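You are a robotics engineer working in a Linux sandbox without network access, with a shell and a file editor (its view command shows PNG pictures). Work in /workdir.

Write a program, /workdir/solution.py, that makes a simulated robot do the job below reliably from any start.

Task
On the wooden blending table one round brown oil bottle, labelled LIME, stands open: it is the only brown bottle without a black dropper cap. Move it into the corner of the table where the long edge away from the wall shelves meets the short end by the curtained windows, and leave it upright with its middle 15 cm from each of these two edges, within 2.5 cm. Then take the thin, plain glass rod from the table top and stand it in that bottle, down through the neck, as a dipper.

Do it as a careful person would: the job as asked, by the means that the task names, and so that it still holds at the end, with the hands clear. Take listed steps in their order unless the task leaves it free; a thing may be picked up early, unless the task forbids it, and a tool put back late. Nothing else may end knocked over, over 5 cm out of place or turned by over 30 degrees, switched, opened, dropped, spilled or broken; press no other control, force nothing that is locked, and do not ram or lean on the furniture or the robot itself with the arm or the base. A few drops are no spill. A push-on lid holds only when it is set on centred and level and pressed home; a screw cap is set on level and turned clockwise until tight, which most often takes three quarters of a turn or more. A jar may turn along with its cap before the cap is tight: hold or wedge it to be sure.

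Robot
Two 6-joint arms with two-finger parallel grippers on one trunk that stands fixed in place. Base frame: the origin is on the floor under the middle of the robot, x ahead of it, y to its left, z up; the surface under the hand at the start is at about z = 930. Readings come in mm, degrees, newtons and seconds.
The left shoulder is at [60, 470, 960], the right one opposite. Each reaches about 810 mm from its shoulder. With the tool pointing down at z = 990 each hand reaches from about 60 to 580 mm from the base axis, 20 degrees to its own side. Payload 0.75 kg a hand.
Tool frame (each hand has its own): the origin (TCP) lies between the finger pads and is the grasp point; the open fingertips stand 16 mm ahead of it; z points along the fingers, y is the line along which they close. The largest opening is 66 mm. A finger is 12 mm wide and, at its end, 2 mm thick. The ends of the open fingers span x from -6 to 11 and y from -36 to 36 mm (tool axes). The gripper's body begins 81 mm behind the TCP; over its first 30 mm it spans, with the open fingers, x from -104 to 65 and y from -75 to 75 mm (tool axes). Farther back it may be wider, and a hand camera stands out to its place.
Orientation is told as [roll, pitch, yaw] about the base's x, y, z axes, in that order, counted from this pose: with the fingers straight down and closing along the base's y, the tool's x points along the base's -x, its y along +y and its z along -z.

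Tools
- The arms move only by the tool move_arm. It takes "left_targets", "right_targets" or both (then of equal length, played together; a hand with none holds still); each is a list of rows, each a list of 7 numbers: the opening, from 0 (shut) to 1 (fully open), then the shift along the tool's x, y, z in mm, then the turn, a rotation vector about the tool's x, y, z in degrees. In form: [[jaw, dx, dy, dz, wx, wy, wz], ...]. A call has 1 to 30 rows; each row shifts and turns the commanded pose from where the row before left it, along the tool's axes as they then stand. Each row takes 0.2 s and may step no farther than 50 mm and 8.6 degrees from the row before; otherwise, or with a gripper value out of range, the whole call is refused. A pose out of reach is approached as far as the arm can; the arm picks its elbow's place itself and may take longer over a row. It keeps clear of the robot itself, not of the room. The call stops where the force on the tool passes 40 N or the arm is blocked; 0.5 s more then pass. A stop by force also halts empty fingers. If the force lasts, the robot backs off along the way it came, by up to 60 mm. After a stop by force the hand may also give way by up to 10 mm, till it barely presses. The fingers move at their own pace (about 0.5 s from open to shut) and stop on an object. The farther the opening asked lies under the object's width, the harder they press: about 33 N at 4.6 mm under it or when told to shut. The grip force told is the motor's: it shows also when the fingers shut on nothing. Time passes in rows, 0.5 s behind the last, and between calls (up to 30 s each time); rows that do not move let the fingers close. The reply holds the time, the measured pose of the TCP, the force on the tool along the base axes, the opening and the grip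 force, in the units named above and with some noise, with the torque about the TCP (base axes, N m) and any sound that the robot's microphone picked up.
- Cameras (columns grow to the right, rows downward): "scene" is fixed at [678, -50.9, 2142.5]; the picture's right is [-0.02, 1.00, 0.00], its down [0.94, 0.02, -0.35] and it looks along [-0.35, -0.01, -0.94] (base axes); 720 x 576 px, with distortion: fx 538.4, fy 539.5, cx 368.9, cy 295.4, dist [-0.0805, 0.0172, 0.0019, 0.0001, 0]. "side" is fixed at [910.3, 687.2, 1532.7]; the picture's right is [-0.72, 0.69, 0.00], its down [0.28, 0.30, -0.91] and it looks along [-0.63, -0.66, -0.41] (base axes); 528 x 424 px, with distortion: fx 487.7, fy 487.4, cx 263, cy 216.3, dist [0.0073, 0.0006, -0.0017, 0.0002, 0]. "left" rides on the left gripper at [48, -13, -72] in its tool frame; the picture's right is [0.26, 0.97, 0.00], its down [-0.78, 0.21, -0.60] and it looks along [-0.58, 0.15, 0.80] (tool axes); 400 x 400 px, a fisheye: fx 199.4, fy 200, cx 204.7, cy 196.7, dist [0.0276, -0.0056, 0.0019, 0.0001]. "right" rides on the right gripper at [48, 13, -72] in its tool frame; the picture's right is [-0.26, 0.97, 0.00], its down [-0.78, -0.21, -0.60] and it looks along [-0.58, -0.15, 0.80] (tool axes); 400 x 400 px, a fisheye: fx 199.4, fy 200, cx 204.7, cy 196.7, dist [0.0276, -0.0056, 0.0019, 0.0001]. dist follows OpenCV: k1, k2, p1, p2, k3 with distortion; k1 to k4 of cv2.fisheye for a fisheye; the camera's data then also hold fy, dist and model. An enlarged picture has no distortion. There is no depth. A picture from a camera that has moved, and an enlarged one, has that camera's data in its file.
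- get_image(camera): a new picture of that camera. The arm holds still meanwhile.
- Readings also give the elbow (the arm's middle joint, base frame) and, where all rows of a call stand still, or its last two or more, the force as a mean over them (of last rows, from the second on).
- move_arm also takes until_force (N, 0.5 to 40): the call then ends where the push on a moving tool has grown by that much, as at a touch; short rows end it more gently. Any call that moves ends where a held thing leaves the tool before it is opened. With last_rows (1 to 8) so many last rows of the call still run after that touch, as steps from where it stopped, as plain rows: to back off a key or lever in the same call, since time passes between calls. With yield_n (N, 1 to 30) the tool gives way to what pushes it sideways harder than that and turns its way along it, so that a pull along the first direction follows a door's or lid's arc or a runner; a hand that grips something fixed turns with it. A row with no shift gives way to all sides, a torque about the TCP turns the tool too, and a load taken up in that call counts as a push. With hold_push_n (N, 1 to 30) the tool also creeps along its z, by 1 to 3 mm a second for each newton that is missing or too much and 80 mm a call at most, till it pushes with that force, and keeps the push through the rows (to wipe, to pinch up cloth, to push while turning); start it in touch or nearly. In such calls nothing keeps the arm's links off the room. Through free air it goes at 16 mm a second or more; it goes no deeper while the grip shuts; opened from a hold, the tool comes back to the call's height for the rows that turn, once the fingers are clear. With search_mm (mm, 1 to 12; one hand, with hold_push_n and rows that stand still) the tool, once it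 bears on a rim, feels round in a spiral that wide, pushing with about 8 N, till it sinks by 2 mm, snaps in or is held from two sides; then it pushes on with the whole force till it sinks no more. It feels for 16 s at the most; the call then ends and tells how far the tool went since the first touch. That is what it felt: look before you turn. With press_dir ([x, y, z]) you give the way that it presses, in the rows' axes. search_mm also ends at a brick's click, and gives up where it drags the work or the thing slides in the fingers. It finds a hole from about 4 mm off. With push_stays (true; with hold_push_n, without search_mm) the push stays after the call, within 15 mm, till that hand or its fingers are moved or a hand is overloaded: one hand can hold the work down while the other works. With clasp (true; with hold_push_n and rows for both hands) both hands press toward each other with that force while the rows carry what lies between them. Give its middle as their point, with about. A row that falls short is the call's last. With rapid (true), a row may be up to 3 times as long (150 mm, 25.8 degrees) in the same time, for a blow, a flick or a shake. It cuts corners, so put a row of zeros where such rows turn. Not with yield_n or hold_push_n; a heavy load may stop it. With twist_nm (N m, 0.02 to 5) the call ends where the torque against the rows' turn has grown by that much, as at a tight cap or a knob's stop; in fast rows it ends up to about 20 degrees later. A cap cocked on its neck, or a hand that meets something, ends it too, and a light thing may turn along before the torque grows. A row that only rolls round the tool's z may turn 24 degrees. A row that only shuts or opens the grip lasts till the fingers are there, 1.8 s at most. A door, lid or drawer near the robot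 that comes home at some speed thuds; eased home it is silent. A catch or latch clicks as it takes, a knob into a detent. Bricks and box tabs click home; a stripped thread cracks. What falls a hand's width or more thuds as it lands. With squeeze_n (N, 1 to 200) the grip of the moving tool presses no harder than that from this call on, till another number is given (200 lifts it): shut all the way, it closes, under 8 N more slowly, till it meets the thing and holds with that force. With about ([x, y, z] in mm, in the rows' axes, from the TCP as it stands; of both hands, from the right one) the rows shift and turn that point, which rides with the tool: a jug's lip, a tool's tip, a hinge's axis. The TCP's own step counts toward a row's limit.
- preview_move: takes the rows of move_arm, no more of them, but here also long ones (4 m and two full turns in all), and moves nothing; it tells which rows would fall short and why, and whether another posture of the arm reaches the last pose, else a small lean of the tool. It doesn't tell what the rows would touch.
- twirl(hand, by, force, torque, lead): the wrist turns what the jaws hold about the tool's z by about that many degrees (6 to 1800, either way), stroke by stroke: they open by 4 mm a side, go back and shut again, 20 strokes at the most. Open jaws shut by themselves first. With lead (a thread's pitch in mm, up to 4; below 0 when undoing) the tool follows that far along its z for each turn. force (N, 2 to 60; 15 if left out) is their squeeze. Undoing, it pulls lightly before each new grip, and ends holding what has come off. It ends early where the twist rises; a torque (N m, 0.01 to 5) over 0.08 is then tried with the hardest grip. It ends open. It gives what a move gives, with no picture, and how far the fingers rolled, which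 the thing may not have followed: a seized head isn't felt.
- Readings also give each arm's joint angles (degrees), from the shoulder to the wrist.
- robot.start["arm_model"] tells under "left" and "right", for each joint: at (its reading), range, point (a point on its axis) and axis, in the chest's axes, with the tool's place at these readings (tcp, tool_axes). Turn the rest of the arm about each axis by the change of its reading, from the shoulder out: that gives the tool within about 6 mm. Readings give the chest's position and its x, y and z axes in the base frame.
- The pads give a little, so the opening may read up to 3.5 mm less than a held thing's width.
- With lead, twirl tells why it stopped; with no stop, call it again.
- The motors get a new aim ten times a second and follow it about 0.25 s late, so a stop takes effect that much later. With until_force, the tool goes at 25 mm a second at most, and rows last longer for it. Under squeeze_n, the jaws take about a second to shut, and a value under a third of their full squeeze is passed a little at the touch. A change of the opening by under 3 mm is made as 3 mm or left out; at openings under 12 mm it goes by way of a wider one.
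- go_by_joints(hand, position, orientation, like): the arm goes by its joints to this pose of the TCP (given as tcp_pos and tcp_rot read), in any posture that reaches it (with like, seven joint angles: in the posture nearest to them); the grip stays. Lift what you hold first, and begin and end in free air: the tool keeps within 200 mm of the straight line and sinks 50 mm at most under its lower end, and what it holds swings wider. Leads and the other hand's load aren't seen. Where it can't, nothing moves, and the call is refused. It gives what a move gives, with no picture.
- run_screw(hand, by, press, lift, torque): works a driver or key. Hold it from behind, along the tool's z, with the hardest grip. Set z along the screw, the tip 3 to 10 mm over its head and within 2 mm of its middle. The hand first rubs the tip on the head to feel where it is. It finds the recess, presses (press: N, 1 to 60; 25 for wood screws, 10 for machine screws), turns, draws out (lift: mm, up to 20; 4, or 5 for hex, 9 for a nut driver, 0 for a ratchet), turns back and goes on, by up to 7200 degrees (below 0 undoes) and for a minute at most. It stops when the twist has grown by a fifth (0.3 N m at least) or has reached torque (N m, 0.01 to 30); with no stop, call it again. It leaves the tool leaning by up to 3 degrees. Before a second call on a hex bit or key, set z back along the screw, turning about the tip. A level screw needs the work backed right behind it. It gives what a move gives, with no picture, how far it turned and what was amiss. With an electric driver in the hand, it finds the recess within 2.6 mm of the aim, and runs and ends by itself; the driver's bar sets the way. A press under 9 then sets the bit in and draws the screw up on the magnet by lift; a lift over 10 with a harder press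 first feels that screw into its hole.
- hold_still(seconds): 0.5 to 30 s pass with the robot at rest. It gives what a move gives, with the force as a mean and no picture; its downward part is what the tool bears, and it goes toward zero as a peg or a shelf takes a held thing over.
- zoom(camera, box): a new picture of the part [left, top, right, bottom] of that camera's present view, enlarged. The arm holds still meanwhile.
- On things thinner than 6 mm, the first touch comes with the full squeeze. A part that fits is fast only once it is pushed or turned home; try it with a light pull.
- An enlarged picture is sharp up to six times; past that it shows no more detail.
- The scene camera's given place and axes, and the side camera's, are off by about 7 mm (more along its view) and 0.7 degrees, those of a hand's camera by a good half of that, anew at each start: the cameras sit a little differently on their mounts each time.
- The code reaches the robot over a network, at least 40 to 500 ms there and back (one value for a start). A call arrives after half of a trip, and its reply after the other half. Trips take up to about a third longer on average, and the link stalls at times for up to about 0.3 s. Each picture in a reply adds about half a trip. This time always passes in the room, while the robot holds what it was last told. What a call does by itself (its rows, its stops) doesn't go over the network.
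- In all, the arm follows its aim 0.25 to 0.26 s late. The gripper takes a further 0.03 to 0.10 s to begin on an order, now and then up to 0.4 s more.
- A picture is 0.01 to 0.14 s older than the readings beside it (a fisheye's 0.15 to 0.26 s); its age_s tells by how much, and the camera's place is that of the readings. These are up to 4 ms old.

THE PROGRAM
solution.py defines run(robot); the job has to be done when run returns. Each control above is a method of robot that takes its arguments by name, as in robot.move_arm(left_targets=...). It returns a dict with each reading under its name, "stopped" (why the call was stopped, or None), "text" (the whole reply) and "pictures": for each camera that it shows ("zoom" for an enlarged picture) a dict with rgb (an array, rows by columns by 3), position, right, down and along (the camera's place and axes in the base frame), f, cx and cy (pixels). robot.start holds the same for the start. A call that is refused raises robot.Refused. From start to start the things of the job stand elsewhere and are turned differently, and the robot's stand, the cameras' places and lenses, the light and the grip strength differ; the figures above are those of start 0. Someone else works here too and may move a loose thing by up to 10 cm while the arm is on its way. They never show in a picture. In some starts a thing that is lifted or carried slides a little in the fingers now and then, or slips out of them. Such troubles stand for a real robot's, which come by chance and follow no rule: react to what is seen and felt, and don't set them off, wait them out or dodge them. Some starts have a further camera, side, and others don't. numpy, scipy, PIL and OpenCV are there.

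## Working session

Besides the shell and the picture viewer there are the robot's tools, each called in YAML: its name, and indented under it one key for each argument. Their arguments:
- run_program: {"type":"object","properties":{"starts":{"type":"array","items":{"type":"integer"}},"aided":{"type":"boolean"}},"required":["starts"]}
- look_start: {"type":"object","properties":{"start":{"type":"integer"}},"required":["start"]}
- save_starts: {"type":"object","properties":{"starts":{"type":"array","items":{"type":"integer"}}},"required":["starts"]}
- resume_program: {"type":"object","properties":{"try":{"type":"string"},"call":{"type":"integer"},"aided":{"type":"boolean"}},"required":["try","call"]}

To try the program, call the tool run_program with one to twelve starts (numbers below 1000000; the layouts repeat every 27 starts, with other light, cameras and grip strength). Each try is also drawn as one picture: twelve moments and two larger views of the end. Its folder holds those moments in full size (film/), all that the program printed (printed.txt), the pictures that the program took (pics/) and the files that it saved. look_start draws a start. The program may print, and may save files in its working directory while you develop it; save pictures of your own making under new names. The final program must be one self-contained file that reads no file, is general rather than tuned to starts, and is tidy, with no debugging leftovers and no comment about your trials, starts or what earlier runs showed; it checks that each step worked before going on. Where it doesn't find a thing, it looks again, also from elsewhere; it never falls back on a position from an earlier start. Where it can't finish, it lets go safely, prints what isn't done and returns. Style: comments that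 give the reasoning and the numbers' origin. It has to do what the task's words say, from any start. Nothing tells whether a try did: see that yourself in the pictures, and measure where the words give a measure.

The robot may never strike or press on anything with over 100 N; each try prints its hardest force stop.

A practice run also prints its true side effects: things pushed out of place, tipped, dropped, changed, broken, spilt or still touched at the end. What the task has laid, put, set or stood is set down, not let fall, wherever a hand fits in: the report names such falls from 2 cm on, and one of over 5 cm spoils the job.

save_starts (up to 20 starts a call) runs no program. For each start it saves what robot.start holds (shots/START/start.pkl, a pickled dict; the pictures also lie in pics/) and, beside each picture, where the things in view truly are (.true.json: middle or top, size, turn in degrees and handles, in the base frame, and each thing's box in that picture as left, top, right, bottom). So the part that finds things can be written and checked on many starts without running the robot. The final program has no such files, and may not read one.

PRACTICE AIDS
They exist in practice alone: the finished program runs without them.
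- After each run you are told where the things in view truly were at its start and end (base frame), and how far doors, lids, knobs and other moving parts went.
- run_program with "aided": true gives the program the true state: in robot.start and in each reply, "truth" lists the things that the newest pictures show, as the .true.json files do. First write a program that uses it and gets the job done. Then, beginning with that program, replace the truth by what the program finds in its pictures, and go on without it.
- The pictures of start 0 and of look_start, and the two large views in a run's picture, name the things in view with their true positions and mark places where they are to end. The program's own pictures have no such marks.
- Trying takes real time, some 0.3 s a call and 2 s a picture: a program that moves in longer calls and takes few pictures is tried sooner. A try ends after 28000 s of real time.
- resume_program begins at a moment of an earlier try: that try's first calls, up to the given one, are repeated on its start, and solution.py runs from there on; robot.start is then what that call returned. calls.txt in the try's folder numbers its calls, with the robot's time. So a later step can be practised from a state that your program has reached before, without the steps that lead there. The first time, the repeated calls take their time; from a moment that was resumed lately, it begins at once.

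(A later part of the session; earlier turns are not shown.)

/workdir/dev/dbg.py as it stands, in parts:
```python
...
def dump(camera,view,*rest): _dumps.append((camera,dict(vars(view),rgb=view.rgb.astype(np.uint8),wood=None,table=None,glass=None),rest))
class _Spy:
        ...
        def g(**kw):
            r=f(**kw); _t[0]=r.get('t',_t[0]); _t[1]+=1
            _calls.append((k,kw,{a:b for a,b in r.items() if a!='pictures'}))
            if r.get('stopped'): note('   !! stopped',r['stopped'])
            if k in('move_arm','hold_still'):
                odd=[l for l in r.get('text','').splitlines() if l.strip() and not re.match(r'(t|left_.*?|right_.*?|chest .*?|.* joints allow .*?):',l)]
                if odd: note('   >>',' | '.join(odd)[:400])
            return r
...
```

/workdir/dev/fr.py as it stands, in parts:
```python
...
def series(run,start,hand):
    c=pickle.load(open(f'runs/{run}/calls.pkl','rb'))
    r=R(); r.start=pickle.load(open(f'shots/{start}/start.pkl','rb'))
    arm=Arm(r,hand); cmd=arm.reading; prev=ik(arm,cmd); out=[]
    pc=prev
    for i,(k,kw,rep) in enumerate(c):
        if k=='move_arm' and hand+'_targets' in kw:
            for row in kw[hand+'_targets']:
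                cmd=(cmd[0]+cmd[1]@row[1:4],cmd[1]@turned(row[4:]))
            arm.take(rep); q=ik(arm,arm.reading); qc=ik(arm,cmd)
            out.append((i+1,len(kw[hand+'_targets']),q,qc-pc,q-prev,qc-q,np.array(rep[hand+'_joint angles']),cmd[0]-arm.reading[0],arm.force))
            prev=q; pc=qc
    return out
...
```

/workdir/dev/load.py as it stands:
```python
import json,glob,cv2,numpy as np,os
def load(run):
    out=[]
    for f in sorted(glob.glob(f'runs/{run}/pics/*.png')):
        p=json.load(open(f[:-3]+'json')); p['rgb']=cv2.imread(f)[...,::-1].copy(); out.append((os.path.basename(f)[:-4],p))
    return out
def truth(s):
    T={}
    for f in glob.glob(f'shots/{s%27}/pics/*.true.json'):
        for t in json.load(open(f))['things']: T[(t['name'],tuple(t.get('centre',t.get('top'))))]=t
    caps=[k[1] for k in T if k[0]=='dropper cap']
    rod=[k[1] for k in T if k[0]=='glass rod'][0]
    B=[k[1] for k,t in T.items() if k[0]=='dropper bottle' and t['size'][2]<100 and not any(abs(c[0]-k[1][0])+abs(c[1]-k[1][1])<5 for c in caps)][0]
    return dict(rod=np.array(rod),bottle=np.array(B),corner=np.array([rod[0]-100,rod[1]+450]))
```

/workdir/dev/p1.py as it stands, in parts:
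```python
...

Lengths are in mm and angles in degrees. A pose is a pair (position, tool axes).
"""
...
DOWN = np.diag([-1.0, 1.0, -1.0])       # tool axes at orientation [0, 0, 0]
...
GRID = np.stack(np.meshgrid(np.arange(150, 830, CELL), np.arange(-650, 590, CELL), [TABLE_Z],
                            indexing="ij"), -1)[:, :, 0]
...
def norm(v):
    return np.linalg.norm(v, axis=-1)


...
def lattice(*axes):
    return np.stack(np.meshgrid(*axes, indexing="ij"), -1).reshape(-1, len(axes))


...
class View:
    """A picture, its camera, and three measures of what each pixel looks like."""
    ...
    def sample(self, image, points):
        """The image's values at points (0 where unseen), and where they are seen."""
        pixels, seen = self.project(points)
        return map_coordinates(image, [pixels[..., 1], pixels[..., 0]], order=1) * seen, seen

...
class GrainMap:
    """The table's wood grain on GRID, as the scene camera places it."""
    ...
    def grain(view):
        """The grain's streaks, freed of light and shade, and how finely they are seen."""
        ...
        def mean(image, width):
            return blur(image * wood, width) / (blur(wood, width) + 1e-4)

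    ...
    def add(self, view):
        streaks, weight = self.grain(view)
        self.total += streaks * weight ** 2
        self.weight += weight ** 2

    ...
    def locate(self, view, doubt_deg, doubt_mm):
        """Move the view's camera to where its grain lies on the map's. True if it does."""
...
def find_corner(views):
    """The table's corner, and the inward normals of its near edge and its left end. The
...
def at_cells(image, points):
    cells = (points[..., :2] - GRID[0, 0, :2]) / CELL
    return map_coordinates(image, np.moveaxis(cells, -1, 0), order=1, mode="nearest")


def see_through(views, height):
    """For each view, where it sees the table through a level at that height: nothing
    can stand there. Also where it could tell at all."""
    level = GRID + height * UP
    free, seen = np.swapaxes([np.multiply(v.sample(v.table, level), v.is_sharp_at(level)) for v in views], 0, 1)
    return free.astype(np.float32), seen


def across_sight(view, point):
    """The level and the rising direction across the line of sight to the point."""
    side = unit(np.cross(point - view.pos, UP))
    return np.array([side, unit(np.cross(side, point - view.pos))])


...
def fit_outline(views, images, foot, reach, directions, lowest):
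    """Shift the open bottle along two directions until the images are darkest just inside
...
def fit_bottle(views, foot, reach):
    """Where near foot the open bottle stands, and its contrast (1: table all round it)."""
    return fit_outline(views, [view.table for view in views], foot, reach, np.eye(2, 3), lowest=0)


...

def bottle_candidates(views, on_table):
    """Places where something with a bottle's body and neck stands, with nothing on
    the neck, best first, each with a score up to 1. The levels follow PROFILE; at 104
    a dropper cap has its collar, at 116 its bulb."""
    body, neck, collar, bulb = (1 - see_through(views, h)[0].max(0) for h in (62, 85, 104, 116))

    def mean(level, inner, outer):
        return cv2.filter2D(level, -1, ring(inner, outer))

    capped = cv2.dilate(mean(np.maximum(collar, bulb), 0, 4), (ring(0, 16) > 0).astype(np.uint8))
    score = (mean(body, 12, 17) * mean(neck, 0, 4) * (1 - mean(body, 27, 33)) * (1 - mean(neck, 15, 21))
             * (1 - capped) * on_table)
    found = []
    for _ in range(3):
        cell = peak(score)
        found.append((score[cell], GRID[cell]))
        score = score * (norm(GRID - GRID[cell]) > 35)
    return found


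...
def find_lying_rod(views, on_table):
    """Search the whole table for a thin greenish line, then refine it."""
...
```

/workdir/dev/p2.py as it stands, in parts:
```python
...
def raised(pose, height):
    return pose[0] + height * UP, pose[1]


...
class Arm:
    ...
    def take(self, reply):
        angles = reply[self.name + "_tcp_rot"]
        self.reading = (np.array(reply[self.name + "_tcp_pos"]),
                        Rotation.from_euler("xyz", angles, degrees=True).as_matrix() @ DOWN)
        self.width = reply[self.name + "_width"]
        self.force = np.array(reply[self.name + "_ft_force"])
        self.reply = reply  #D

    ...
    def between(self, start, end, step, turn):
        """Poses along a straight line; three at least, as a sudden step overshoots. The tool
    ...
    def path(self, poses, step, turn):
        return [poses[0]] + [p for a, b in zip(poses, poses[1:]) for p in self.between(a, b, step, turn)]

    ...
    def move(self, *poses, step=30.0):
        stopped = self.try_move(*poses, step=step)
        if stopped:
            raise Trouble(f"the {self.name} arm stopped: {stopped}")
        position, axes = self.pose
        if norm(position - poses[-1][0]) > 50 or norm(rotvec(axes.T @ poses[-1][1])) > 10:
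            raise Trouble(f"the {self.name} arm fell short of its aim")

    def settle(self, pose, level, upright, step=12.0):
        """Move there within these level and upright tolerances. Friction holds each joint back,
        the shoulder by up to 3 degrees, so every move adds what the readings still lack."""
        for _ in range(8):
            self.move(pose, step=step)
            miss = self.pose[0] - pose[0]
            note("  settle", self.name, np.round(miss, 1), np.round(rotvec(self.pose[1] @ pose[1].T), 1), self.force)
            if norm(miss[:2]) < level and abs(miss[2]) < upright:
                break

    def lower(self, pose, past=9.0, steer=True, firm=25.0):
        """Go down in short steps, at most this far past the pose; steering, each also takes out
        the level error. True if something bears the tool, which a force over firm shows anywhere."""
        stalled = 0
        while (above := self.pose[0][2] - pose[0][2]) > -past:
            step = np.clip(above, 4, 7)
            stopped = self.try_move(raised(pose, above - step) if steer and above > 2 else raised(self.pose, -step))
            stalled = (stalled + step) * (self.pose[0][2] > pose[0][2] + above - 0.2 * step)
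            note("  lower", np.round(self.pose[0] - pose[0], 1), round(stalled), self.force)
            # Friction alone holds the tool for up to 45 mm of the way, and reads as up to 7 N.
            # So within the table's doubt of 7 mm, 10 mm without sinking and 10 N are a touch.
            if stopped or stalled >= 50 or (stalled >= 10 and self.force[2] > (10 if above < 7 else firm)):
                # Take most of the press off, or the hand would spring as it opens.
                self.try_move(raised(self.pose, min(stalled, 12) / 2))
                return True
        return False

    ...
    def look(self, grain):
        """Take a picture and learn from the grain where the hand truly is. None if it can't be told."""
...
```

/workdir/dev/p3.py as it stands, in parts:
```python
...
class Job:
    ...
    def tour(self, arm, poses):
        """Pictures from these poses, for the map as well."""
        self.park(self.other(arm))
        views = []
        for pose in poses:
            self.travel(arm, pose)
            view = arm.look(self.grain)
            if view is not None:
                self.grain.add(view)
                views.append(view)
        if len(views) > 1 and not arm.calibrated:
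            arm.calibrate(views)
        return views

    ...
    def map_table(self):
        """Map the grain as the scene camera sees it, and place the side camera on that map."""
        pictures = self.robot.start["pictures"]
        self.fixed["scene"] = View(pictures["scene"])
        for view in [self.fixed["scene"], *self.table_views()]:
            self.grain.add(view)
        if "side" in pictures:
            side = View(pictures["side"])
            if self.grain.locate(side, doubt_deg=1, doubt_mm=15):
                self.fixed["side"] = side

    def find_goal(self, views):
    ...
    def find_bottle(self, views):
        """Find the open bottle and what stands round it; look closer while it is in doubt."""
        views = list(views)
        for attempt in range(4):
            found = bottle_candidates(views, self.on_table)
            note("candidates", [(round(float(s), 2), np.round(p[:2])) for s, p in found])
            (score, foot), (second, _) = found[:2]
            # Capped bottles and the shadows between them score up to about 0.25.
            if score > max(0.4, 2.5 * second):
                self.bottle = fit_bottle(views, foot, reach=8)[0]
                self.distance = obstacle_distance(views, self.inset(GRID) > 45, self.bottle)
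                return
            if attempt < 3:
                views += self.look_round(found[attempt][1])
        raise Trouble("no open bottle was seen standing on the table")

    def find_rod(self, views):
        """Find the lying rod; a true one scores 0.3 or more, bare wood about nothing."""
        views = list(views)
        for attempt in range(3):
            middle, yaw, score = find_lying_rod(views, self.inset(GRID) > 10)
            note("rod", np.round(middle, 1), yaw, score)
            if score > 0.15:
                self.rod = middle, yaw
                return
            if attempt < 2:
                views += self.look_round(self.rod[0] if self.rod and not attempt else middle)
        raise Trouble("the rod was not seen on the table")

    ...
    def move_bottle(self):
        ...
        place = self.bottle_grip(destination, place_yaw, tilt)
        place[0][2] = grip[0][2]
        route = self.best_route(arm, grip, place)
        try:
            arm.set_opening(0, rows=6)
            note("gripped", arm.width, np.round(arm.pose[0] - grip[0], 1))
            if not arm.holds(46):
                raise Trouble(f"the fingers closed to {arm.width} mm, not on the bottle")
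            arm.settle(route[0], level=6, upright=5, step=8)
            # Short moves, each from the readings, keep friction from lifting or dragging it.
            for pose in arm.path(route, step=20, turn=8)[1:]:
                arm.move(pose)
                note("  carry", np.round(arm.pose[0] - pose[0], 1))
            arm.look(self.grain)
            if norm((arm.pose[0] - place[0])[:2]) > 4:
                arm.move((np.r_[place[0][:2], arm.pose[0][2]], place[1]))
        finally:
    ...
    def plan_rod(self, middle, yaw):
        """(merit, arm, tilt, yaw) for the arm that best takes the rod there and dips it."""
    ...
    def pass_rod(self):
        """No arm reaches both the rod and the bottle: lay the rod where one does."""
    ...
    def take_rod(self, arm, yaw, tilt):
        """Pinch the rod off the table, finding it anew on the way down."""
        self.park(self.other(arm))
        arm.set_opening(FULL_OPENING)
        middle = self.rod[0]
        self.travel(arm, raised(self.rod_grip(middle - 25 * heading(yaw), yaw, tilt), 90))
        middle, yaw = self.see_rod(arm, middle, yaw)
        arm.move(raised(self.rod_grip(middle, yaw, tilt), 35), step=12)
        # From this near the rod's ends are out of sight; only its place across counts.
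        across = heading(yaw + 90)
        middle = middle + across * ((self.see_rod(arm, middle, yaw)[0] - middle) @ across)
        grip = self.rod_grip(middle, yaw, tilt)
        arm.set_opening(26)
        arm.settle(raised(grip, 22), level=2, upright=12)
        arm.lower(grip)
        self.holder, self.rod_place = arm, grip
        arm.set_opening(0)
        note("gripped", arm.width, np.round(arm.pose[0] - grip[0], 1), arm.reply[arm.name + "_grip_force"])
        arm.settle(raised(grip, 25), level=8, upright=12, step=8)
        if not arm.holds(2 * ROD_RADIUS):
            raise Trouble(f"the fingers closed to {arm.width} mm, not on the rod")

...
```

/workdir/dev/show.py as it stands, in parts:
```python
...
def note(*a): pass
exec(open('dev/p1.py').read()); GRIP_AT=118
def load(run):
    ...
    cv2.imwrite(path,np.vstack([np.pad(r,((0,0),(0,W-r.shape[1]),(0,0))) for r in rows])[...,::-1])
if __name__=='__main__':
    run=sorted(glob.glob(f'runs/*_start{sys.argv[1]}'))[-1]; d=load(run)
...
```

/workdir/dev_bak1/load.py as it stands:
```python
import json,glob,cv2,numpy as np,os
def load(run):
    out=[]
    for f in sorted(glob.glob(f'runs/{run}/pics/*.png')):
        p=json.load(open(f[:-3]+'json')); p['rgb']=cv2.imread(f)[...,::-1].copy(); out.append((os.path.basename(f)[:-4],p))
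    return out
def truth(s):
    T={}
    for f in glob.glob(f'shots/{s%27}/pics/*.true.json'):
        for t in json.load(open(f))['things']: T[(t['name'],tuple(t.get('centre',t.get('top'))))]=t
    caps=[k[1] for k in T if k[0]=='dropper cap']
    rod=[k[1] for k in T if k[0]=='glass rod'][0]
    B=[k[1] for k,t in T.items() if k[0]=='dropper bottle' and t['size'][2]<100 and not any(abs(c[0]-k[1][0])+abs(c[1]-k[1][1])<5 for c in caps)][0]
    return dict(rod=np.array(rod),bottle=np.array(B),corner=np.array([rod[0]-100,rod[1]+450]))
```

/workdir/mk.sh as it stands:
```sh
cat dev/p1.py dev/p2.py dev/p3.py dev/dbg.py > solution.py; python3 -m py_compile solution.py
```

View /workdir/start0/pics/000_scene.png

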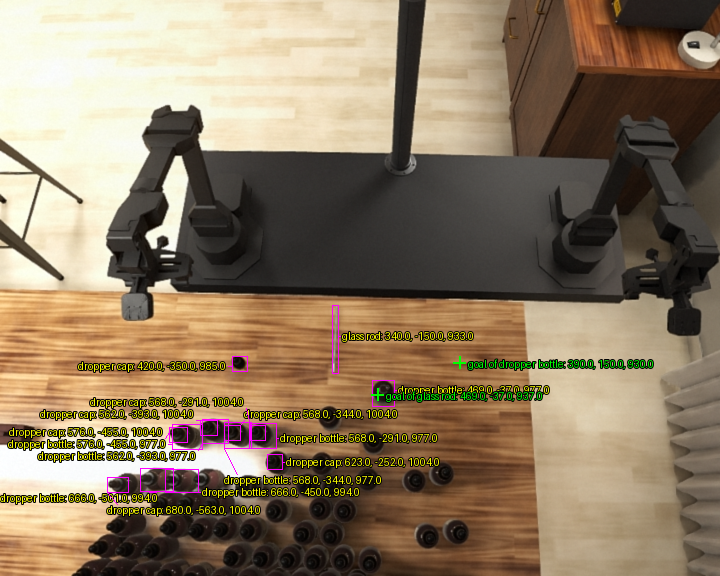

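```bash
cd /workdir && cat > dev/t13.py <<'EOF'
# offline: rebuild the survey's views of a run and cache them
import sys,pickle,json,glob,os,numpy as np
sys.path.insert(0,'dev')
exec(open('dev/p1.py').read())
def note(*a): pass
from load import load,truth
def survey(run,upto=None):
    cache=f'/tmp/sv_{run}.pkl'
    if os.path.exists(cache):
        out=[]
        for n,p,pos,rot,hand in pickle.load(open(cache,'rb')):
            v=View(p); v.pos,v.rot,v.hand,v.name=pos,rot,hand,n; out.append(v)
        return out
    pics=load(run); D=dict(pics); g=GrainMap(); scene=View(D['000_scene']); g.add(scene)
    side=View(D['000_side']) if '000_side' in D else None
    log=open(f'runs/{run}/log.txt').read()
    import re
    last=int(re.search(r'#(\d+) corner',log)[1])
    cams={m[1]:np.array([float(x) for x in m[2].split()]) for m in re.finditer(r'camera (\w+) \[(.*?)\]',log)}
    calls=pickle.load(open(f'runs/{run}/calls.pkl','rb'))
    out=[];nz=0
    for n,p in pics:
        k=int(n[:3])
        if k==0 or k>last: continue
        v=View(p)
        if 'zoom' in n:
            nz+=1
            if nz<=2:
                g.add(v)
                if nz==2 and side: g.locate(side,1,15)
                continue
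            if side and norm(v.pos-np.array(D['000_side']['position']))<1: v.pos,v.rot=side.pos,side.rot
        else:
            name=n[4:]; r=calls[k-2][2]
            R=Rotation.from_euler('xyz',r[name+'_tcp_rot'],degrees=True).as_matrix()@DOWN
            v.hand=((v.pos-r[name+'_tcp_pos'])@R+cams[name],R.T@v.rot,r[name+'_width'])
            if not g.locate(v,4,20): print('fail',n); continue
            g.add(v)
        out.append((n,p,v.pos,v.rot,v.hand))
    pickle.dump(out,open(cache,'wb'))
    return survey(run)
if __name__=='__main__':
    import cv2
    rows=[]
    for run in sys.argv[1:]:
        V=survey(run); c,N=find_corner(V); print(run,c,[v.name for v in V])
        P=c+lattice(np.arange(-25,60,0.33),np.arange(-60,25,0.33))@np.array([N[0],-N[1]]); n=int(len(P)**.5)
        tiles=[]
        for v in V:
            ch=[v.sample(v.rgb[...,i],P) for i in (2,1,0)]
            if ch[0][1].mean()<0.5: continue
            im=np.stack([a.reshape(n,-1) for a,_ in ch],-1).astype(np.uint8).copy()
            cv2.line(im,(0,76),(30,76),(0,255,0),1);cv2.line(im,(130,76),(160,76),(0,255,0),1); cv2.line(im,(182,n-30),(182,n),(0,255,0),1); cv2.line(im,(182,100),(182,130),(0,255,0),1)
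            cv2.putText(im,v.name,(2,12),0,.4,(0,255,255)); tiles.append(im)
        tiles=(tiles+[tiles[0]*0]*5)[:5]; rows.append(np.hstack(tiles))
    cv2.imwrite('v/a.png',np.vstack(rows))
EOF
python3 dev/t13.py 014_start2 014_start10 014_start5
```

```text
fail 017_rightTraceback (most recent call last):
  File "/workdir/dev/t13.py", line 46, in <module>
    V=survey(run); c,N=find_corner(V); print(run,c,[v.name for v in V])
  File "/workdir/dev/t13.py", line 35, in survey
    R=Rotation.from_euler('xyz',r[name+'_tcp_rot'],degrees=True).as_matrix()@DOWN
                                ~^^^^^^^^^^^^^^^^^
KeyError: 'right_tcp_rot'
```

View /workdir/v/a.png

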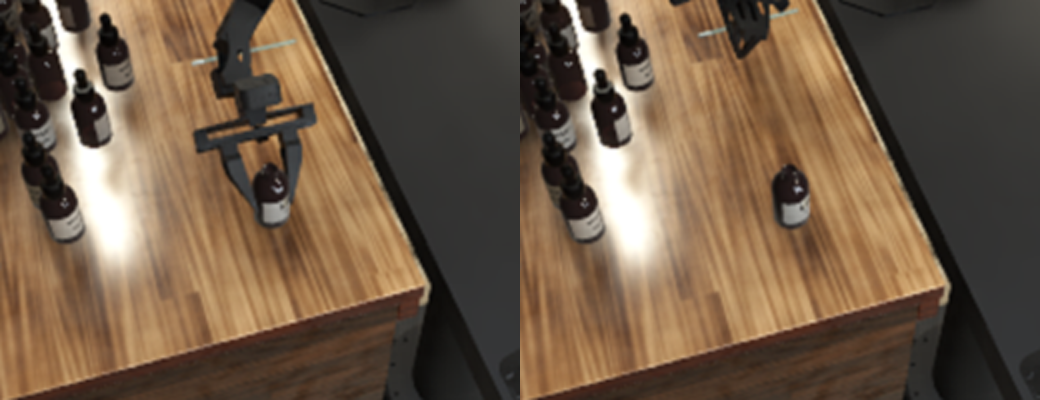

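```bash
cd /workdir && python3 - <<'EOF'
p=open('dev/t13.py').read()
p=p.replace("""    for n,p in pics:
        k=int(n[:3])
        if k==0 or k>last: continue
""","""    ks=[i+1 for i,c in enumerate(calls) if c[0] in('zoom','get_image')]
    for k,(n,p) in zip(ks,[a for a in pics if a[0][:3]!='000']):
        if k>last: continue
""")
open('dev/t13.py','w').write(p)
EOF
python3 dev/t13.py 014_start2 014_start10 014_start5
```

```text
014_start2 [285.5        226.99938309 930.        ] ['006_zoom', '007_zoom', '008_zoom', '009_zoom', '013_right', '017_right', '022_right', '026_right', '034_left', '038_left', '042_left']
014_start10 [191.4940381  259.85685025 930.        ] ['007_zoom', '008_zoom', '009_zoom', '010_zoom', '014_right', '018_right', '023_right', '027_right', '034_left', '038_left', '042_left']
014_start5 [240.77110591 284.55154035 930.        ] ['006_zoom', '007_zoom', '008_zoom', '009_zoom', '013_right', '017_right', '022_right', '026_right', '033_left', '037_left', '041_left']
```

View /workdir/v/a.png

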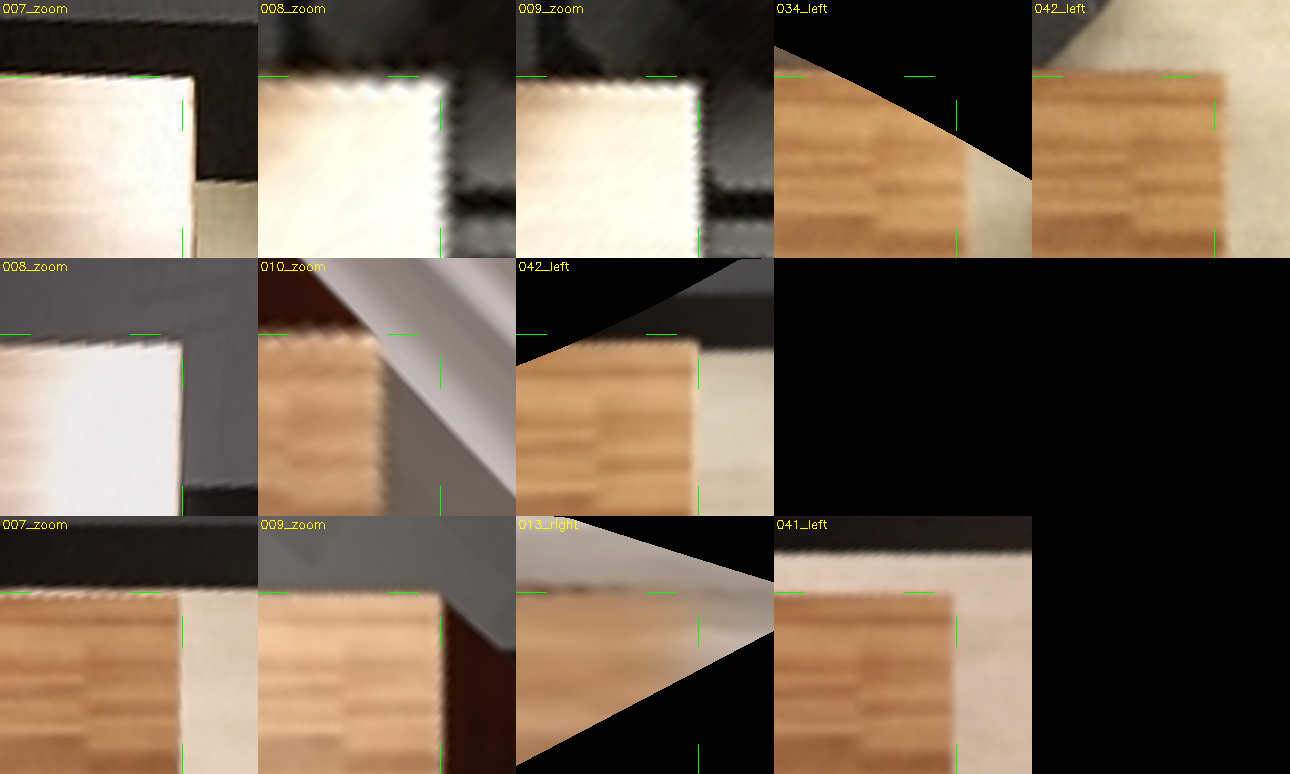

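```bash
cd /workdir && cat > dev/t14.py <<'EOF'
import sys,copy,glob
sys.argv=sys.argv[:1]
exec(open('dev/t13.py').read().split("if __name__")[0])
from multiprocessing import Pool
np.set_printoptions(suppress=True,precision=1,linewidth=200)
def one(run):
    V=survey(run); D=dict(load(run))
    if '000_side' not in D: return run,'no side'
    sp=np.array(D['000_side']['position'])
    S=[v for v in V if 'zoom' in v.name and norm(v.pos-sp)<90]; O=[v for v in V if v not in S]
    if not S: return run,'side not located'
    T=truth(int(run.split('start')[1]))
    c,N=find_corner(O); foot=np.r_[T['bottle'][:2]+c[:2]-T['corner']+5,930]
    foot=fit_bottle(O,foot,14)[0]
    g0=GrainMap(); g0.add(View(D['000_scene']))
    for v in O[:2]: g0.add(v)
    g=copy.deepcopy(g0)
    for v in O[2:]: g.add(v)
    def err(v):
        return np.round((fit_outline([v],[v.table],foot,24,across_sight(v,foot),0)[0]-foot)@across_sight(v,foot).T,1)
    v=S[-1]; out=[run,'cur',err(v)]
    for name,m,dd in (('scene',g0,(1,15)),('all',g,(1,15)),('all2',g,(2,25))):
        w=copy.copy(v); ok=m.locate(w,*dd); out+=[name,int(ok),err(w),np.round(w.pos-v.pos)]
    return out
runs=[d[5:] for d in sorted(glob.glob('runs/014_*')+glob.glob('runs/013_start[034]')+glob.glob('runs/013_start20'))]
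with Pool(4) as p:
    for r in p.imap(one,runs): print(*r)
EOF
nproc; time python3 dev/t14.py
```

```text
2
013_start0 cur [0.  0.4] scene 1 [-0.   0.8] [0. 0. 0.] all 1 [0.  0.8] [-0.  0.  0.] all2 1 [0.  0.8] [-0.  0.  0.]
013_start20 cur [ 1.6 -1.2] scene 1 [0.8 0.4] [-1.  3.  2.] all 1 [0.8 0. ] [-1.  2. -0.] all2 1 [0.8 0. ] [-1.  2. -0.]
013_start3 cur [0.8 0.8] scene 1 [-0.   1.6] [-1. -6.  0.] all 1 [0.4 1.6] [-2. -4. -2.] all2 1 [-0.   1.6] [-2. -6. -2.]
013_start4 cur [ 0.8 -0. ] scene 1 [ 0.8 -0. ] [-0.  0.  0.] all 1 [0.8 0. ] [-0. -0.  0.] all2 1 [ 0.8 -0. ] [-0. -0.  0.]
014_start10 cur [ 3.2 -1.2] scene 1 [0.4 0.8] [-31.  -8.  10.] all 1 [-0.4  1.2] [-29.  -9.  10.] all2 1 [-0.4  0.8] [-30.  -9.  10.]
014_start11 cur [0. 0.] scene 1 [-0.4  0.4] [0. 1. 3.] all 1 [-0.4  0.8] [1. 0. 6.] all2 1 [-0.4  0.8] [1. 0. 6.]
014_start16 cur [-0.   0.4] scene 1 [-0.8  1.2] [1. 1. 1.] all 1 [-1.2  0.8] [2. 1. 1.] all2 1 [-0.8  1.2] [2. 3. 2.]
014_start17 cur [2.4 0.8] scene 1 [1.6 1.2] [ 3. -4.  2.] all 1 [1.2 0.4] [ 3. -6.  1.] all2 1 [-0.4  0.8] [  2. -11.   2.]
014_start2 cur [0.8 0.4] scene 1 [0.4 0.8] [-1. -3. -2.] all 1 [0.  0.4] [-2. -3. -4.] all2 1 [0. 0.] [-4. -3. -6.]
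014_start5 cur [0. 0.] scene 1 [0.  0.4] [ 0. -1.  0.] all 1 [0.  0.4] [-0.  0.  2.] all2 1 [-0.   0.8] [-0.  0.  2.]
014_start6 cur [-0.4 -0.8] scene 1 [-0.8 -0.4] [ 0.  0. -1.] all 1 [-0.8 -0. ] [ 0.  0. -0.] all2 1 [-0.8  0. ] [ 0.  0. -0.]
014_start7 cur [-0.   0.4] scene 1 [-0.   0.8] [-0.  0. -0.] all 1 [0.  0.8] [-1.  2. -1.] all2 1 [0.  0.8] [-1.  2. -1.]
014_start8 cur [-26. -26.] scene 1 [-26. -26.] [-1. -3. -7.] all 1 [-26. -26.] [-1. -4. -7.] all2 1 [-26. -26.] [-1. -4. -7.]
014_start9 cur [0.4 0. ] scene 0 [0.  0.4] [-1.  3. -1.] all 0 [0.  0.4] [-1.  3. -1.] all2 0 [0. 0.] [-3.  4. -5.]
real	0m54.985s
user	1m45.061s
sys	0m3.282s
```

```bash
cd /workdir && cat > dev/t15.py <<'EOF'
import sys,copy,glob
sys.argv=sys.argv[:1]
exec(open('dev/t13.py').read().split("if __name__")[0])
np.set_printoptions(suppress=True,precision=2,linewidth=200)
runs=[d[5:] for d in sorted(glob.glob('runs/014_*')+glob.glob('runs/013_start[034]')+glob.glob('runs/013_start20'))]
for run in runs:
    V=survey(run); c,N=find_corner(V); on=((GRID-c)@N.T).min(-1)>5
    seen=see_through(V,62)[1].sum(0)
    F=bottle_candidates(V,on)
    near=np.minimum(norm(GRID-[60,470,930]),norm(GRID-[60,-470,930]))<760
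    G=bottle_candidates(V,on&near&(seen>=3))
    # the rod's runner-up
    m,y,s=find_lying_rod(V,on)
    m2,y2,s2=find_lying_rod(V,on&(abs(GRID[...,1]-m[1])>70))
    print(run,[(round(float(s),2),p[:2].astype(int).tolist(),int(at_cells(seen,p[None])[0])) for s,p in F[:2]],[(round(float(s),2),p[:2].astype(int).tolist()) for s,p in G[:2]],round(float(s),2),round(float(s2),2),np.round(m2-m)[:2])
EOF
time python3 dev/t15.py
```

```text
013_start0 [(0.95, [470, -20], 7), (0.04, [562, -478], 2)] [(0.95, [470, -20]), (0.04, [560, -478])] 0.41 0.09 [ 347. -284.]
013_start20 [(0.9, [562, 12], 7), (0.05, [732, -560], 2)] [(0.9, [562, 12]), (0.05, [676, -66])] 0.42 -0.02 [ 317. -374.]
013_start3 [(0.76, [412, -50], 7), (0.24, [662, -634], 1)] [(0.76, [412, -50]), (0.15, [238, -472])] 0.46 0.1 [ -55. -541.]
013_start4 [(0.92, [558, -160], 9), (0.03, [712, -140], 6)] [(0.92, [558, -160]), (0.03, [712, -140])] 0.45 -0.02 [ 240. -515.]
014_start10 [(0.8, [384, -70], 7), (0.4, [828, 176], 4)] [(0.8, [384, -70]), (0.14, [510, -430])] 0.41 -0.02 [ 585. -196.]
014_start11 [(0.92, [476, 20], 7), (0.3, [542, -410], 2)] [(0.92, [476, 20]), (0.12, [616, 106])] 0.44 -0.02 [ 216. -479.]
014_start16 [(0.81, [484, -136], 9), (0.1, [696, -624], 2)] [(0.81, [484, -136]), (0.08, [556, -192])] 0.46 0.04 [-101.  362.]
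014_start17 [(0.48, [500, -172], 7), (0.13, [784, 178], 2)] [(0.48, [500, -172]), (0.09, [236, 146])] 0.34 0.04 [ -56. -445.]
014_start2 [(0.99, [530, -34], 8), (0.35, [676, -608], 1)] [(0.99, [530, -34]), (0.09, [672, -136])] 0.45 -0.02 [406.  76.]
014_start5 [(0.62, [520, 4], 7), (0.04, [640, 282], 2)] [(0.62, [520, 4]), (0.03, [628, -92])] 0.41 0.07 [ 350. -277.]
014_start6 [(0.97, [478, -64], 7), (0.47, [828, 116], 1)] [(0.97, [478, -64]), (0.22, [670, -18])] 0.41 -0.05 [492. -85.]
014_start7 [(1.0, [454, -70], 7), (0.15, [648, 52], 6)] [(1.0, [454, -70]), (0.15, [648, 52])] 0.4 -0.01 [ 192. -154.]
014_start8 [(0.51, [400, -118], 5), (0.2, [670, -624], 1)] [(0.51, [400, -118]), (0.08, [248, -458])] 0.43 0.01 [ 451. -273.]
014_start9 [(0.77, [454, 28], 7), (0.11, [704, -626], 0)] [(0.77, [454, 28]), (0.03, [652, 26])] 0.4 0.02 [ -49. -522.]
real	1m39.377s
user	1m39.057s
sys	0m0.283s
```

```bash
cd /workdir && for s in 2 8 11 16 6; do echo == $s; sed -n '/#[0-9]* carry/,/placed/p' runs/014_start$s/log.txt | grep -E "route|  carry|#[0-9]* carry" | awk '{$1="";$2="";print}' | tr -s ' ' | sed 's/carry \[/[/' | paste -sd' ' | cut -c1-900; done
```

```text
== 2
 carry right merit 23.6 tilt 45 42.84751276637357 40.643155397041305 [529.2 -34.8 930. ] to [435.5 79.3 930. ]  route 56.6 [array([534., -31., 992.]), array([437., 81., 992.])]  [ 2. -0.5 -2.7]  [-1. -0.6 -2.2]  [-0.3 -0.9 8. ]  [-0.7 -0.8 18.6]  [-0.4 -0.8 1.9]  [ 0.6 0.3 -1.3]  [1.3 0.4 0.1]  [-1.4 -0.4 0. ]
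== 8
 carry left merit 22.9 tilt 55 -74.2596317417258 -16.299978834521163 [ 408.4 -116. 930. ] to [386.5 128.2 930. ]  route 75.5 [array([ 410., -120., 993.]), array([ 311., -203., 993.]), array([388., 128., 993.])]  [1.7 2.2 6.1]  [-1.7 1.6 11.2]  [ 0.7 -0.1 5.4]  [ 0.2 -1.2 0.1]  [-0.6 1. -0.1]  [ 0.4 -0.2 0.5]  [ 0.9 -0.7 -0.4]  [ -2.8 -4.4 -18.7]  [-1. -0.1 -4.7]  [0.7 0.7 0.8]  [-0.2 -0. 0.2]  [-0.4 -0.5 1.5]  [0.6 0.8 0.7]  [1.6 0.2 1.7]  [-1.6 -1.7 0.7]  [-0.3 0.6 1. ]  [-0.1 -0.6 0.4]  [-0.1 0.7 0.6]  [0.4 0.8 0.2]  [-0.6 -0.3 1.4]  [-0. -0.8 0.2]  [0. 0.1 1.2]  [ 0. -0.3 -0.9]  [-0.2 0. 1.6]
== 11
 carry left merit 23.7 tilt 35 -17.0619161628045 -23.74851296290275 [477.6 21.2 930. ] to [393.9 202. 930. ]  route 63.4 [array([482., 20., 991.]), array([396., 201., 991.])]  [ 1.1 -3.2 -9.5]  [-0.9 0.4 1.2]  [-0.1 -0.1 0.9]  [ 0.7 -0.4 1.2]  [0.6 1.4 1.1]  [-0.1 -1.3 0.3]  [0.2 0.7 0.7]  [-0.1 -0.2 0.8]  [1. 0.5 0.7]  [-0.5 -0.6 0.9]
== 16
 carry right merit 22.9 tilt 55 8.188173792140326 89.53009510347528 [ 485.2 -135.6 930. ] to [367.1 51.7 930. ]  route 30.7 [array([ 490., -135., 993.]), array([467., -7., 993.]), array([367., 53., 993.])]  [-1.3 -2.6 17.6]  [ 0.2 -0.3 1.3]  [-0.1 1. 0.2]  [ 0.1 0.6 -0.1]  [0.6 0.2 0.6]  [ 0.5 0.3 -1.2]  [-0.7 -0.5 1.1]  [ 2.7 3. -15.8]  [-1. 0.5 -4. ]  [-0.3 0.1 -0.2]  [ 0.4 -0.5 -0.1]  [-0.4 0.1 0.1]  [-1.4 0.5 -0.4]  [-0.5 -0.1 0.7]  [-0.6 -2.6 5.2]  [-1.9 -1.1 13.7]  [ 0.8 -0.3 -0.4]  [0.6 0.9 0. ]
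== 6
 carry right merit 22.9 tilt 55 73.96926081074108 56.350692514264196 [478.8 -66. 930. ] to [438.3 98.2 930. ]  route 47.4 [array([480., -62., 991.]), array([439., 100., 991.])]  [-1.8 -2.8 -0.8]  [-1. -0.3 12.8]  [-0.4 -0.7 9.6]  [ 0.1 0.7 -0.3]  [1.9 0.6 0.4]  [-0.5 -1.1 -0.9]  [ 1.1 -0.8 0.3]  [1.3 0.6 1.2]  [-0.9 1.2 -0.9]
```

```bash
cd /workdir && python3 - <<'EOF'
p=open('dev/p2.py').read()
p=p.replace('''    def settle(self, pose, level, upright, step=12.0):''','''    def settle(self, pose, level, upright):''')
p=p.replace('''            self.move(pose, step=step)
            miss =''','''            self.move(pose, step=12)
            miss =''')
p=p.replace('''    def lower(self''','''    def rise(self, pose):
        """Go up to this pose, or a little past it."""
        for _ in range(8):
            self.move(pose, step=8)
            if self.pose[0][2] > pose[0][2] - 4:
                break

    def carry(self, route):
        """Keep a load low along a route. Where the shoulder reverses, friction lets the hand stray
        by 20 mm, but only upward if it has last risen. So each leg begins with a rise, and its
        short moves take off only what is over 8 mm too high."""
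        for start, end in zip(route, route[1:]):
            self.rise(start if start is route[0] else raised(self.pose, 8))
            for pose in self.between(start, end, step=20, turn=8):
                self.move(raised(pose, np.clip(self.pose[0][2] - pose[0][2], 0, 8)))
                note("  carry", np.round(self.pose[0] - pose[0], 1))

    def lower(self''',1)
open('dev/p2.py','w').write(p)
p=open('dev/p3.py').read()
a=p.index("            arm.settle(route[0], level=6"); b=p.index("            arm.look(self.grain)\n            if norm((arm.pose[0] - place[0])")
p=p[:a]+"            arm.carry(route)\n"+p[b:]
p=p.replace("arm.settle(raised(grip, 25), level=8, upright=12, step=8)","arm.rise(raised(grip, 20))")
p=p.replace("""            found = bottle_candidates(views, self.on_table)
""","""            found = bottle_candidates(views, self.on_table & within_reach)
""")
p=p.replace("""        views = list(views)
        for attempt in range(4):
""","""        views = list(views)
        within_reach = np.any([norm(GRID - arm.shoulder) < 780 for arm in self.arms], 0)
        for attempt in range(4):
""")
p=p.replace("if score > max(0.4, 2.5 * second):","if score > max(0.4, second + 0.25):")
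p=p.replace("if score > 0.15:\n                self.rod","if score > 0.2:\n                self.rod")
p=p.replace('a true one scores 0.3 or more, bare wood about nothing.','a true one scores 0.3 or more, anything else 0.1 at most.')
p=p.replace("self.grain.locate(side, doubt_deg=1, doubt_mm=15)","self.grain.locate(side, doubt_deg=1.5, doubt_mm=30)")
open('dev/p3.py','w').write(p)
p=open('dev/p1.py').read()
p=p.replace("""    score = (mean(body, 12, 17) * mean(neck, 0, 4) * (1 - mean(body, 27, 33)) * (1 - mean(neck, 15, 21))
             * (1 - capped) * on_table)
""","""    # What under three views show can't be told from the shadow of something else.
    score = (mean(body, 12, 17) * mean(neck, 0, 4) * (1 - mean(body, 27, 33)) * (1 - mean(neck, 15, 21))
             * (1 - capped) * where * (see_through(views, 62)[1].sum(0) >= 3))
""").replace("def bottle_candidates(views, on_table):","def bottle_candidates(views, where):")
open('dev/p1.py','w').write(p)
EOF
sh mk.sh; sed -n '/#19[5-9]/,/#208/p' runs/014_start8/log.txt | cut -c1-140 | tail -8; python3 - <<'EOF'
import pickle
c=pickle.load(open('/workdir/runs/014_start8/calls.pkl','rb'))
for k in range(201,207): print(k+1,c[k][0],{a:len(b) if isinstance(b,list) else b for a,b in c[k][1].items()},c[k][2].get('right_joint angles'))
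EOF
cat > dev/t16.py <<'EOF'
# offline: plans for displaced rods
import sys,copy,glob,time
sys.argv=sys.argv[:1]
exec(open('dev/t13.py').read().split("if __name__")[0]); exec(open('dev/p2.py').read()); exec(open('dev/p3.py').read())
np.set_printoptions(suppress=True,precision=1,linewidth=200)
class R: pass
for run in ['014_start9','013_start20','013_start4','014_start11','014_start16','014_start2']:
    s=int(run.split('start')[1]); V=survey(run)
    r=R(); r.start=pickle.load(open(f'shots/{s}/start.pkl','rb')); j=Job(r); j.find_goal(V); j.find_bottle(V); j.find_rod(V)
    j.bottle=j.goal; m0,y0=j.rod; print(run)
    j.take_rod=lambda *a: None; j.lay_rod=lambda *a: None
    for dy in (-100,-50,0,50,100):
        out=[]
        for dx,dyaw in ((0,0),(30,10),(30,-10),(-20,0),(80,0),(0,60),(0,-90),(0,180)):
            j.rod=(m0+[dx,dy,0],y0+dyaw); m,arm,tilt,yaw=j.plan_rod(*j.rod); t=f'{arm.name[0]}{m:.0f}'+('f' if abs(yaw-j.rod[1])>90 else '')
            if m<-3:
                try: j.pass_rod(); t+=f'>pass{np.round(j.rod[0][:2]-j.corner[:2])}'
                except Trouble: t+='>NONE'
            out.append(t)
        print('  ',dy,' '.join(out))
EOF
time python3 dev/t16.py
```

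```text
 369.2 #205    >> right hand out of reach, approached as far as the arm can: row 1 (row 1: the arm can't take that pose from this posture; s
 400.5 #214    neck [-0.2  0.8 -0.2] 1.16
 400.5 #214   sight scene (0.76, False)
 400.5 #215    neck [ 0.9  0.2 -1.4] 0.97
 400.5 #215   sight side (0.82, False)
 400.5 #215   rod [0.5 0.5 4. ] [ 0.   -0.01  1.  ] was [0. 0. 4.] sd [0.95 0.46] worst 0.0
 400.5 #215 STANDING 0.7
 400.5 #215 real 580
202 move_arm {'right_targets': 3} [69.6, 39.1, 0.0, 77.7, -139.8, 47.6, 145.6]
203 move_arm {'right_targets': 3} [69.6, 39.1, 0.0, 77.7, -139.8, 47.6, 145.6]
204 move_arm {'right_targets': 3} [69.6, 39.0, 0.0, 77.7, -139.5, 47.2, 145.2]
205 move_arm {'right_targets': 1} [69.6, 38.9, 0.0, 77.7, -139.4, 47.2, 145.2]
206 move_arm {'right_targets': 6} [73.5, 33.6, 0.0, 96.2, -141.3, 58.4, 151.3]
207 move_arm {'left_targets': 17} [73.6, 33.3, 0.0, 96.6, -141.2, 58.5, 151.3]
014_start9
   -100 r-67>pass[ 105. -428.] r-67>NONE r-67>pass[ 105. -428.] r-67>pass[ 105. -428.] r-67>pass[ 105. -428.] r-67>NONE r-67f>NONE r-67>NONE
   -50 l-44>NONE l-65>NONE l-51>NONE l-35>NONE r-67>pass[ 105. -428.] l-62f>NONE l-28>pass[ 105. -428.] l-59f>NONE
   0 l-3 l-25>pass[ 105. -428.] l-11>pass[ 105. -428.] l6 l-44>pass[ 105. -428.] l-24>NONE l10 l-18f>pass[ 105. -428.]
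   50 l23 l14 l22 l24 l-7>pass[ 105. -428.] l12 l23 l17
   100 l25 l24 l24 l25 l11 l25 l25 l25
013_start20
   -100 r11 r11 r7 r11 r11 r11 r9f r11
   -50 r11 r11 r11 r11 r5 r11 r11 r11
   0 r11 r11 r11 r11 r4 r11 r11 r11
   50 r11 r10 r10 r11 r-3>pass[  92. -366.] r11 r8f r8f
   100 r4 r-5>pass[  92. -366.] l-15>pass[  92. -366.] r6 r-39>pass[  92. -366.] r7 l5 r-11f>pass[  92. -366.]
013_start4
   -100 r17 r21 r10 r17 r12 r21 r10f r21
   -50 r21 r21 r20 r21 r9f r21 r21 r21
   0 r21 r21 r21 r21 r4 r21 r21 r21
   50 r21 r20 r20 r21 r3 r21 r20 r20
   100 r18 r9 r-3>pass[ 110. -331.] r20 r-29>pass[ 110. -331.] r19 r7f r6f
014_start11
   -100 r16 r16 r9 r16 r9 r16 r9f r16
   -50 r16 r16 r16 r16 r9f r16 r16 r16
   0 r16 r16 r16 r16 r6 r16 r16 r16
   50 r16 r15 r16 r16 r4 r16 r16 r16
   100 l20 r6 l13 l22 l-19>pass[ 107. -341.] r11 l22 l5f
014_start16
   -100 r16 r23 r9f r16 r10 r25 r10f r25
   -50 r25 r24 r23 r25 r10f r25 r24 r25
   0 r25 r23 r23 r25 r10f r25 r25 r25
   50 r25 r23 r24 r25 r10f r25 r25 r25
   100 r25 r25 r25 r25 r11 r25 r25 r25
014_start2
   -100 r18 r25 r9 r19 r12 r25 r10f r25
   -50 r25 r24 r23 r25 r10f r25 r24 r25
   0 r25 r23 r23 r25 r10f r25 r25 r25
   50 r25 r23 r24 r25 r10f r25 r25 r25
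   100 r25 r25 r25 r25 r9 r25 r25 r25
real	0m50.770s
user	0m50.498s
sys	0m0.367s
```

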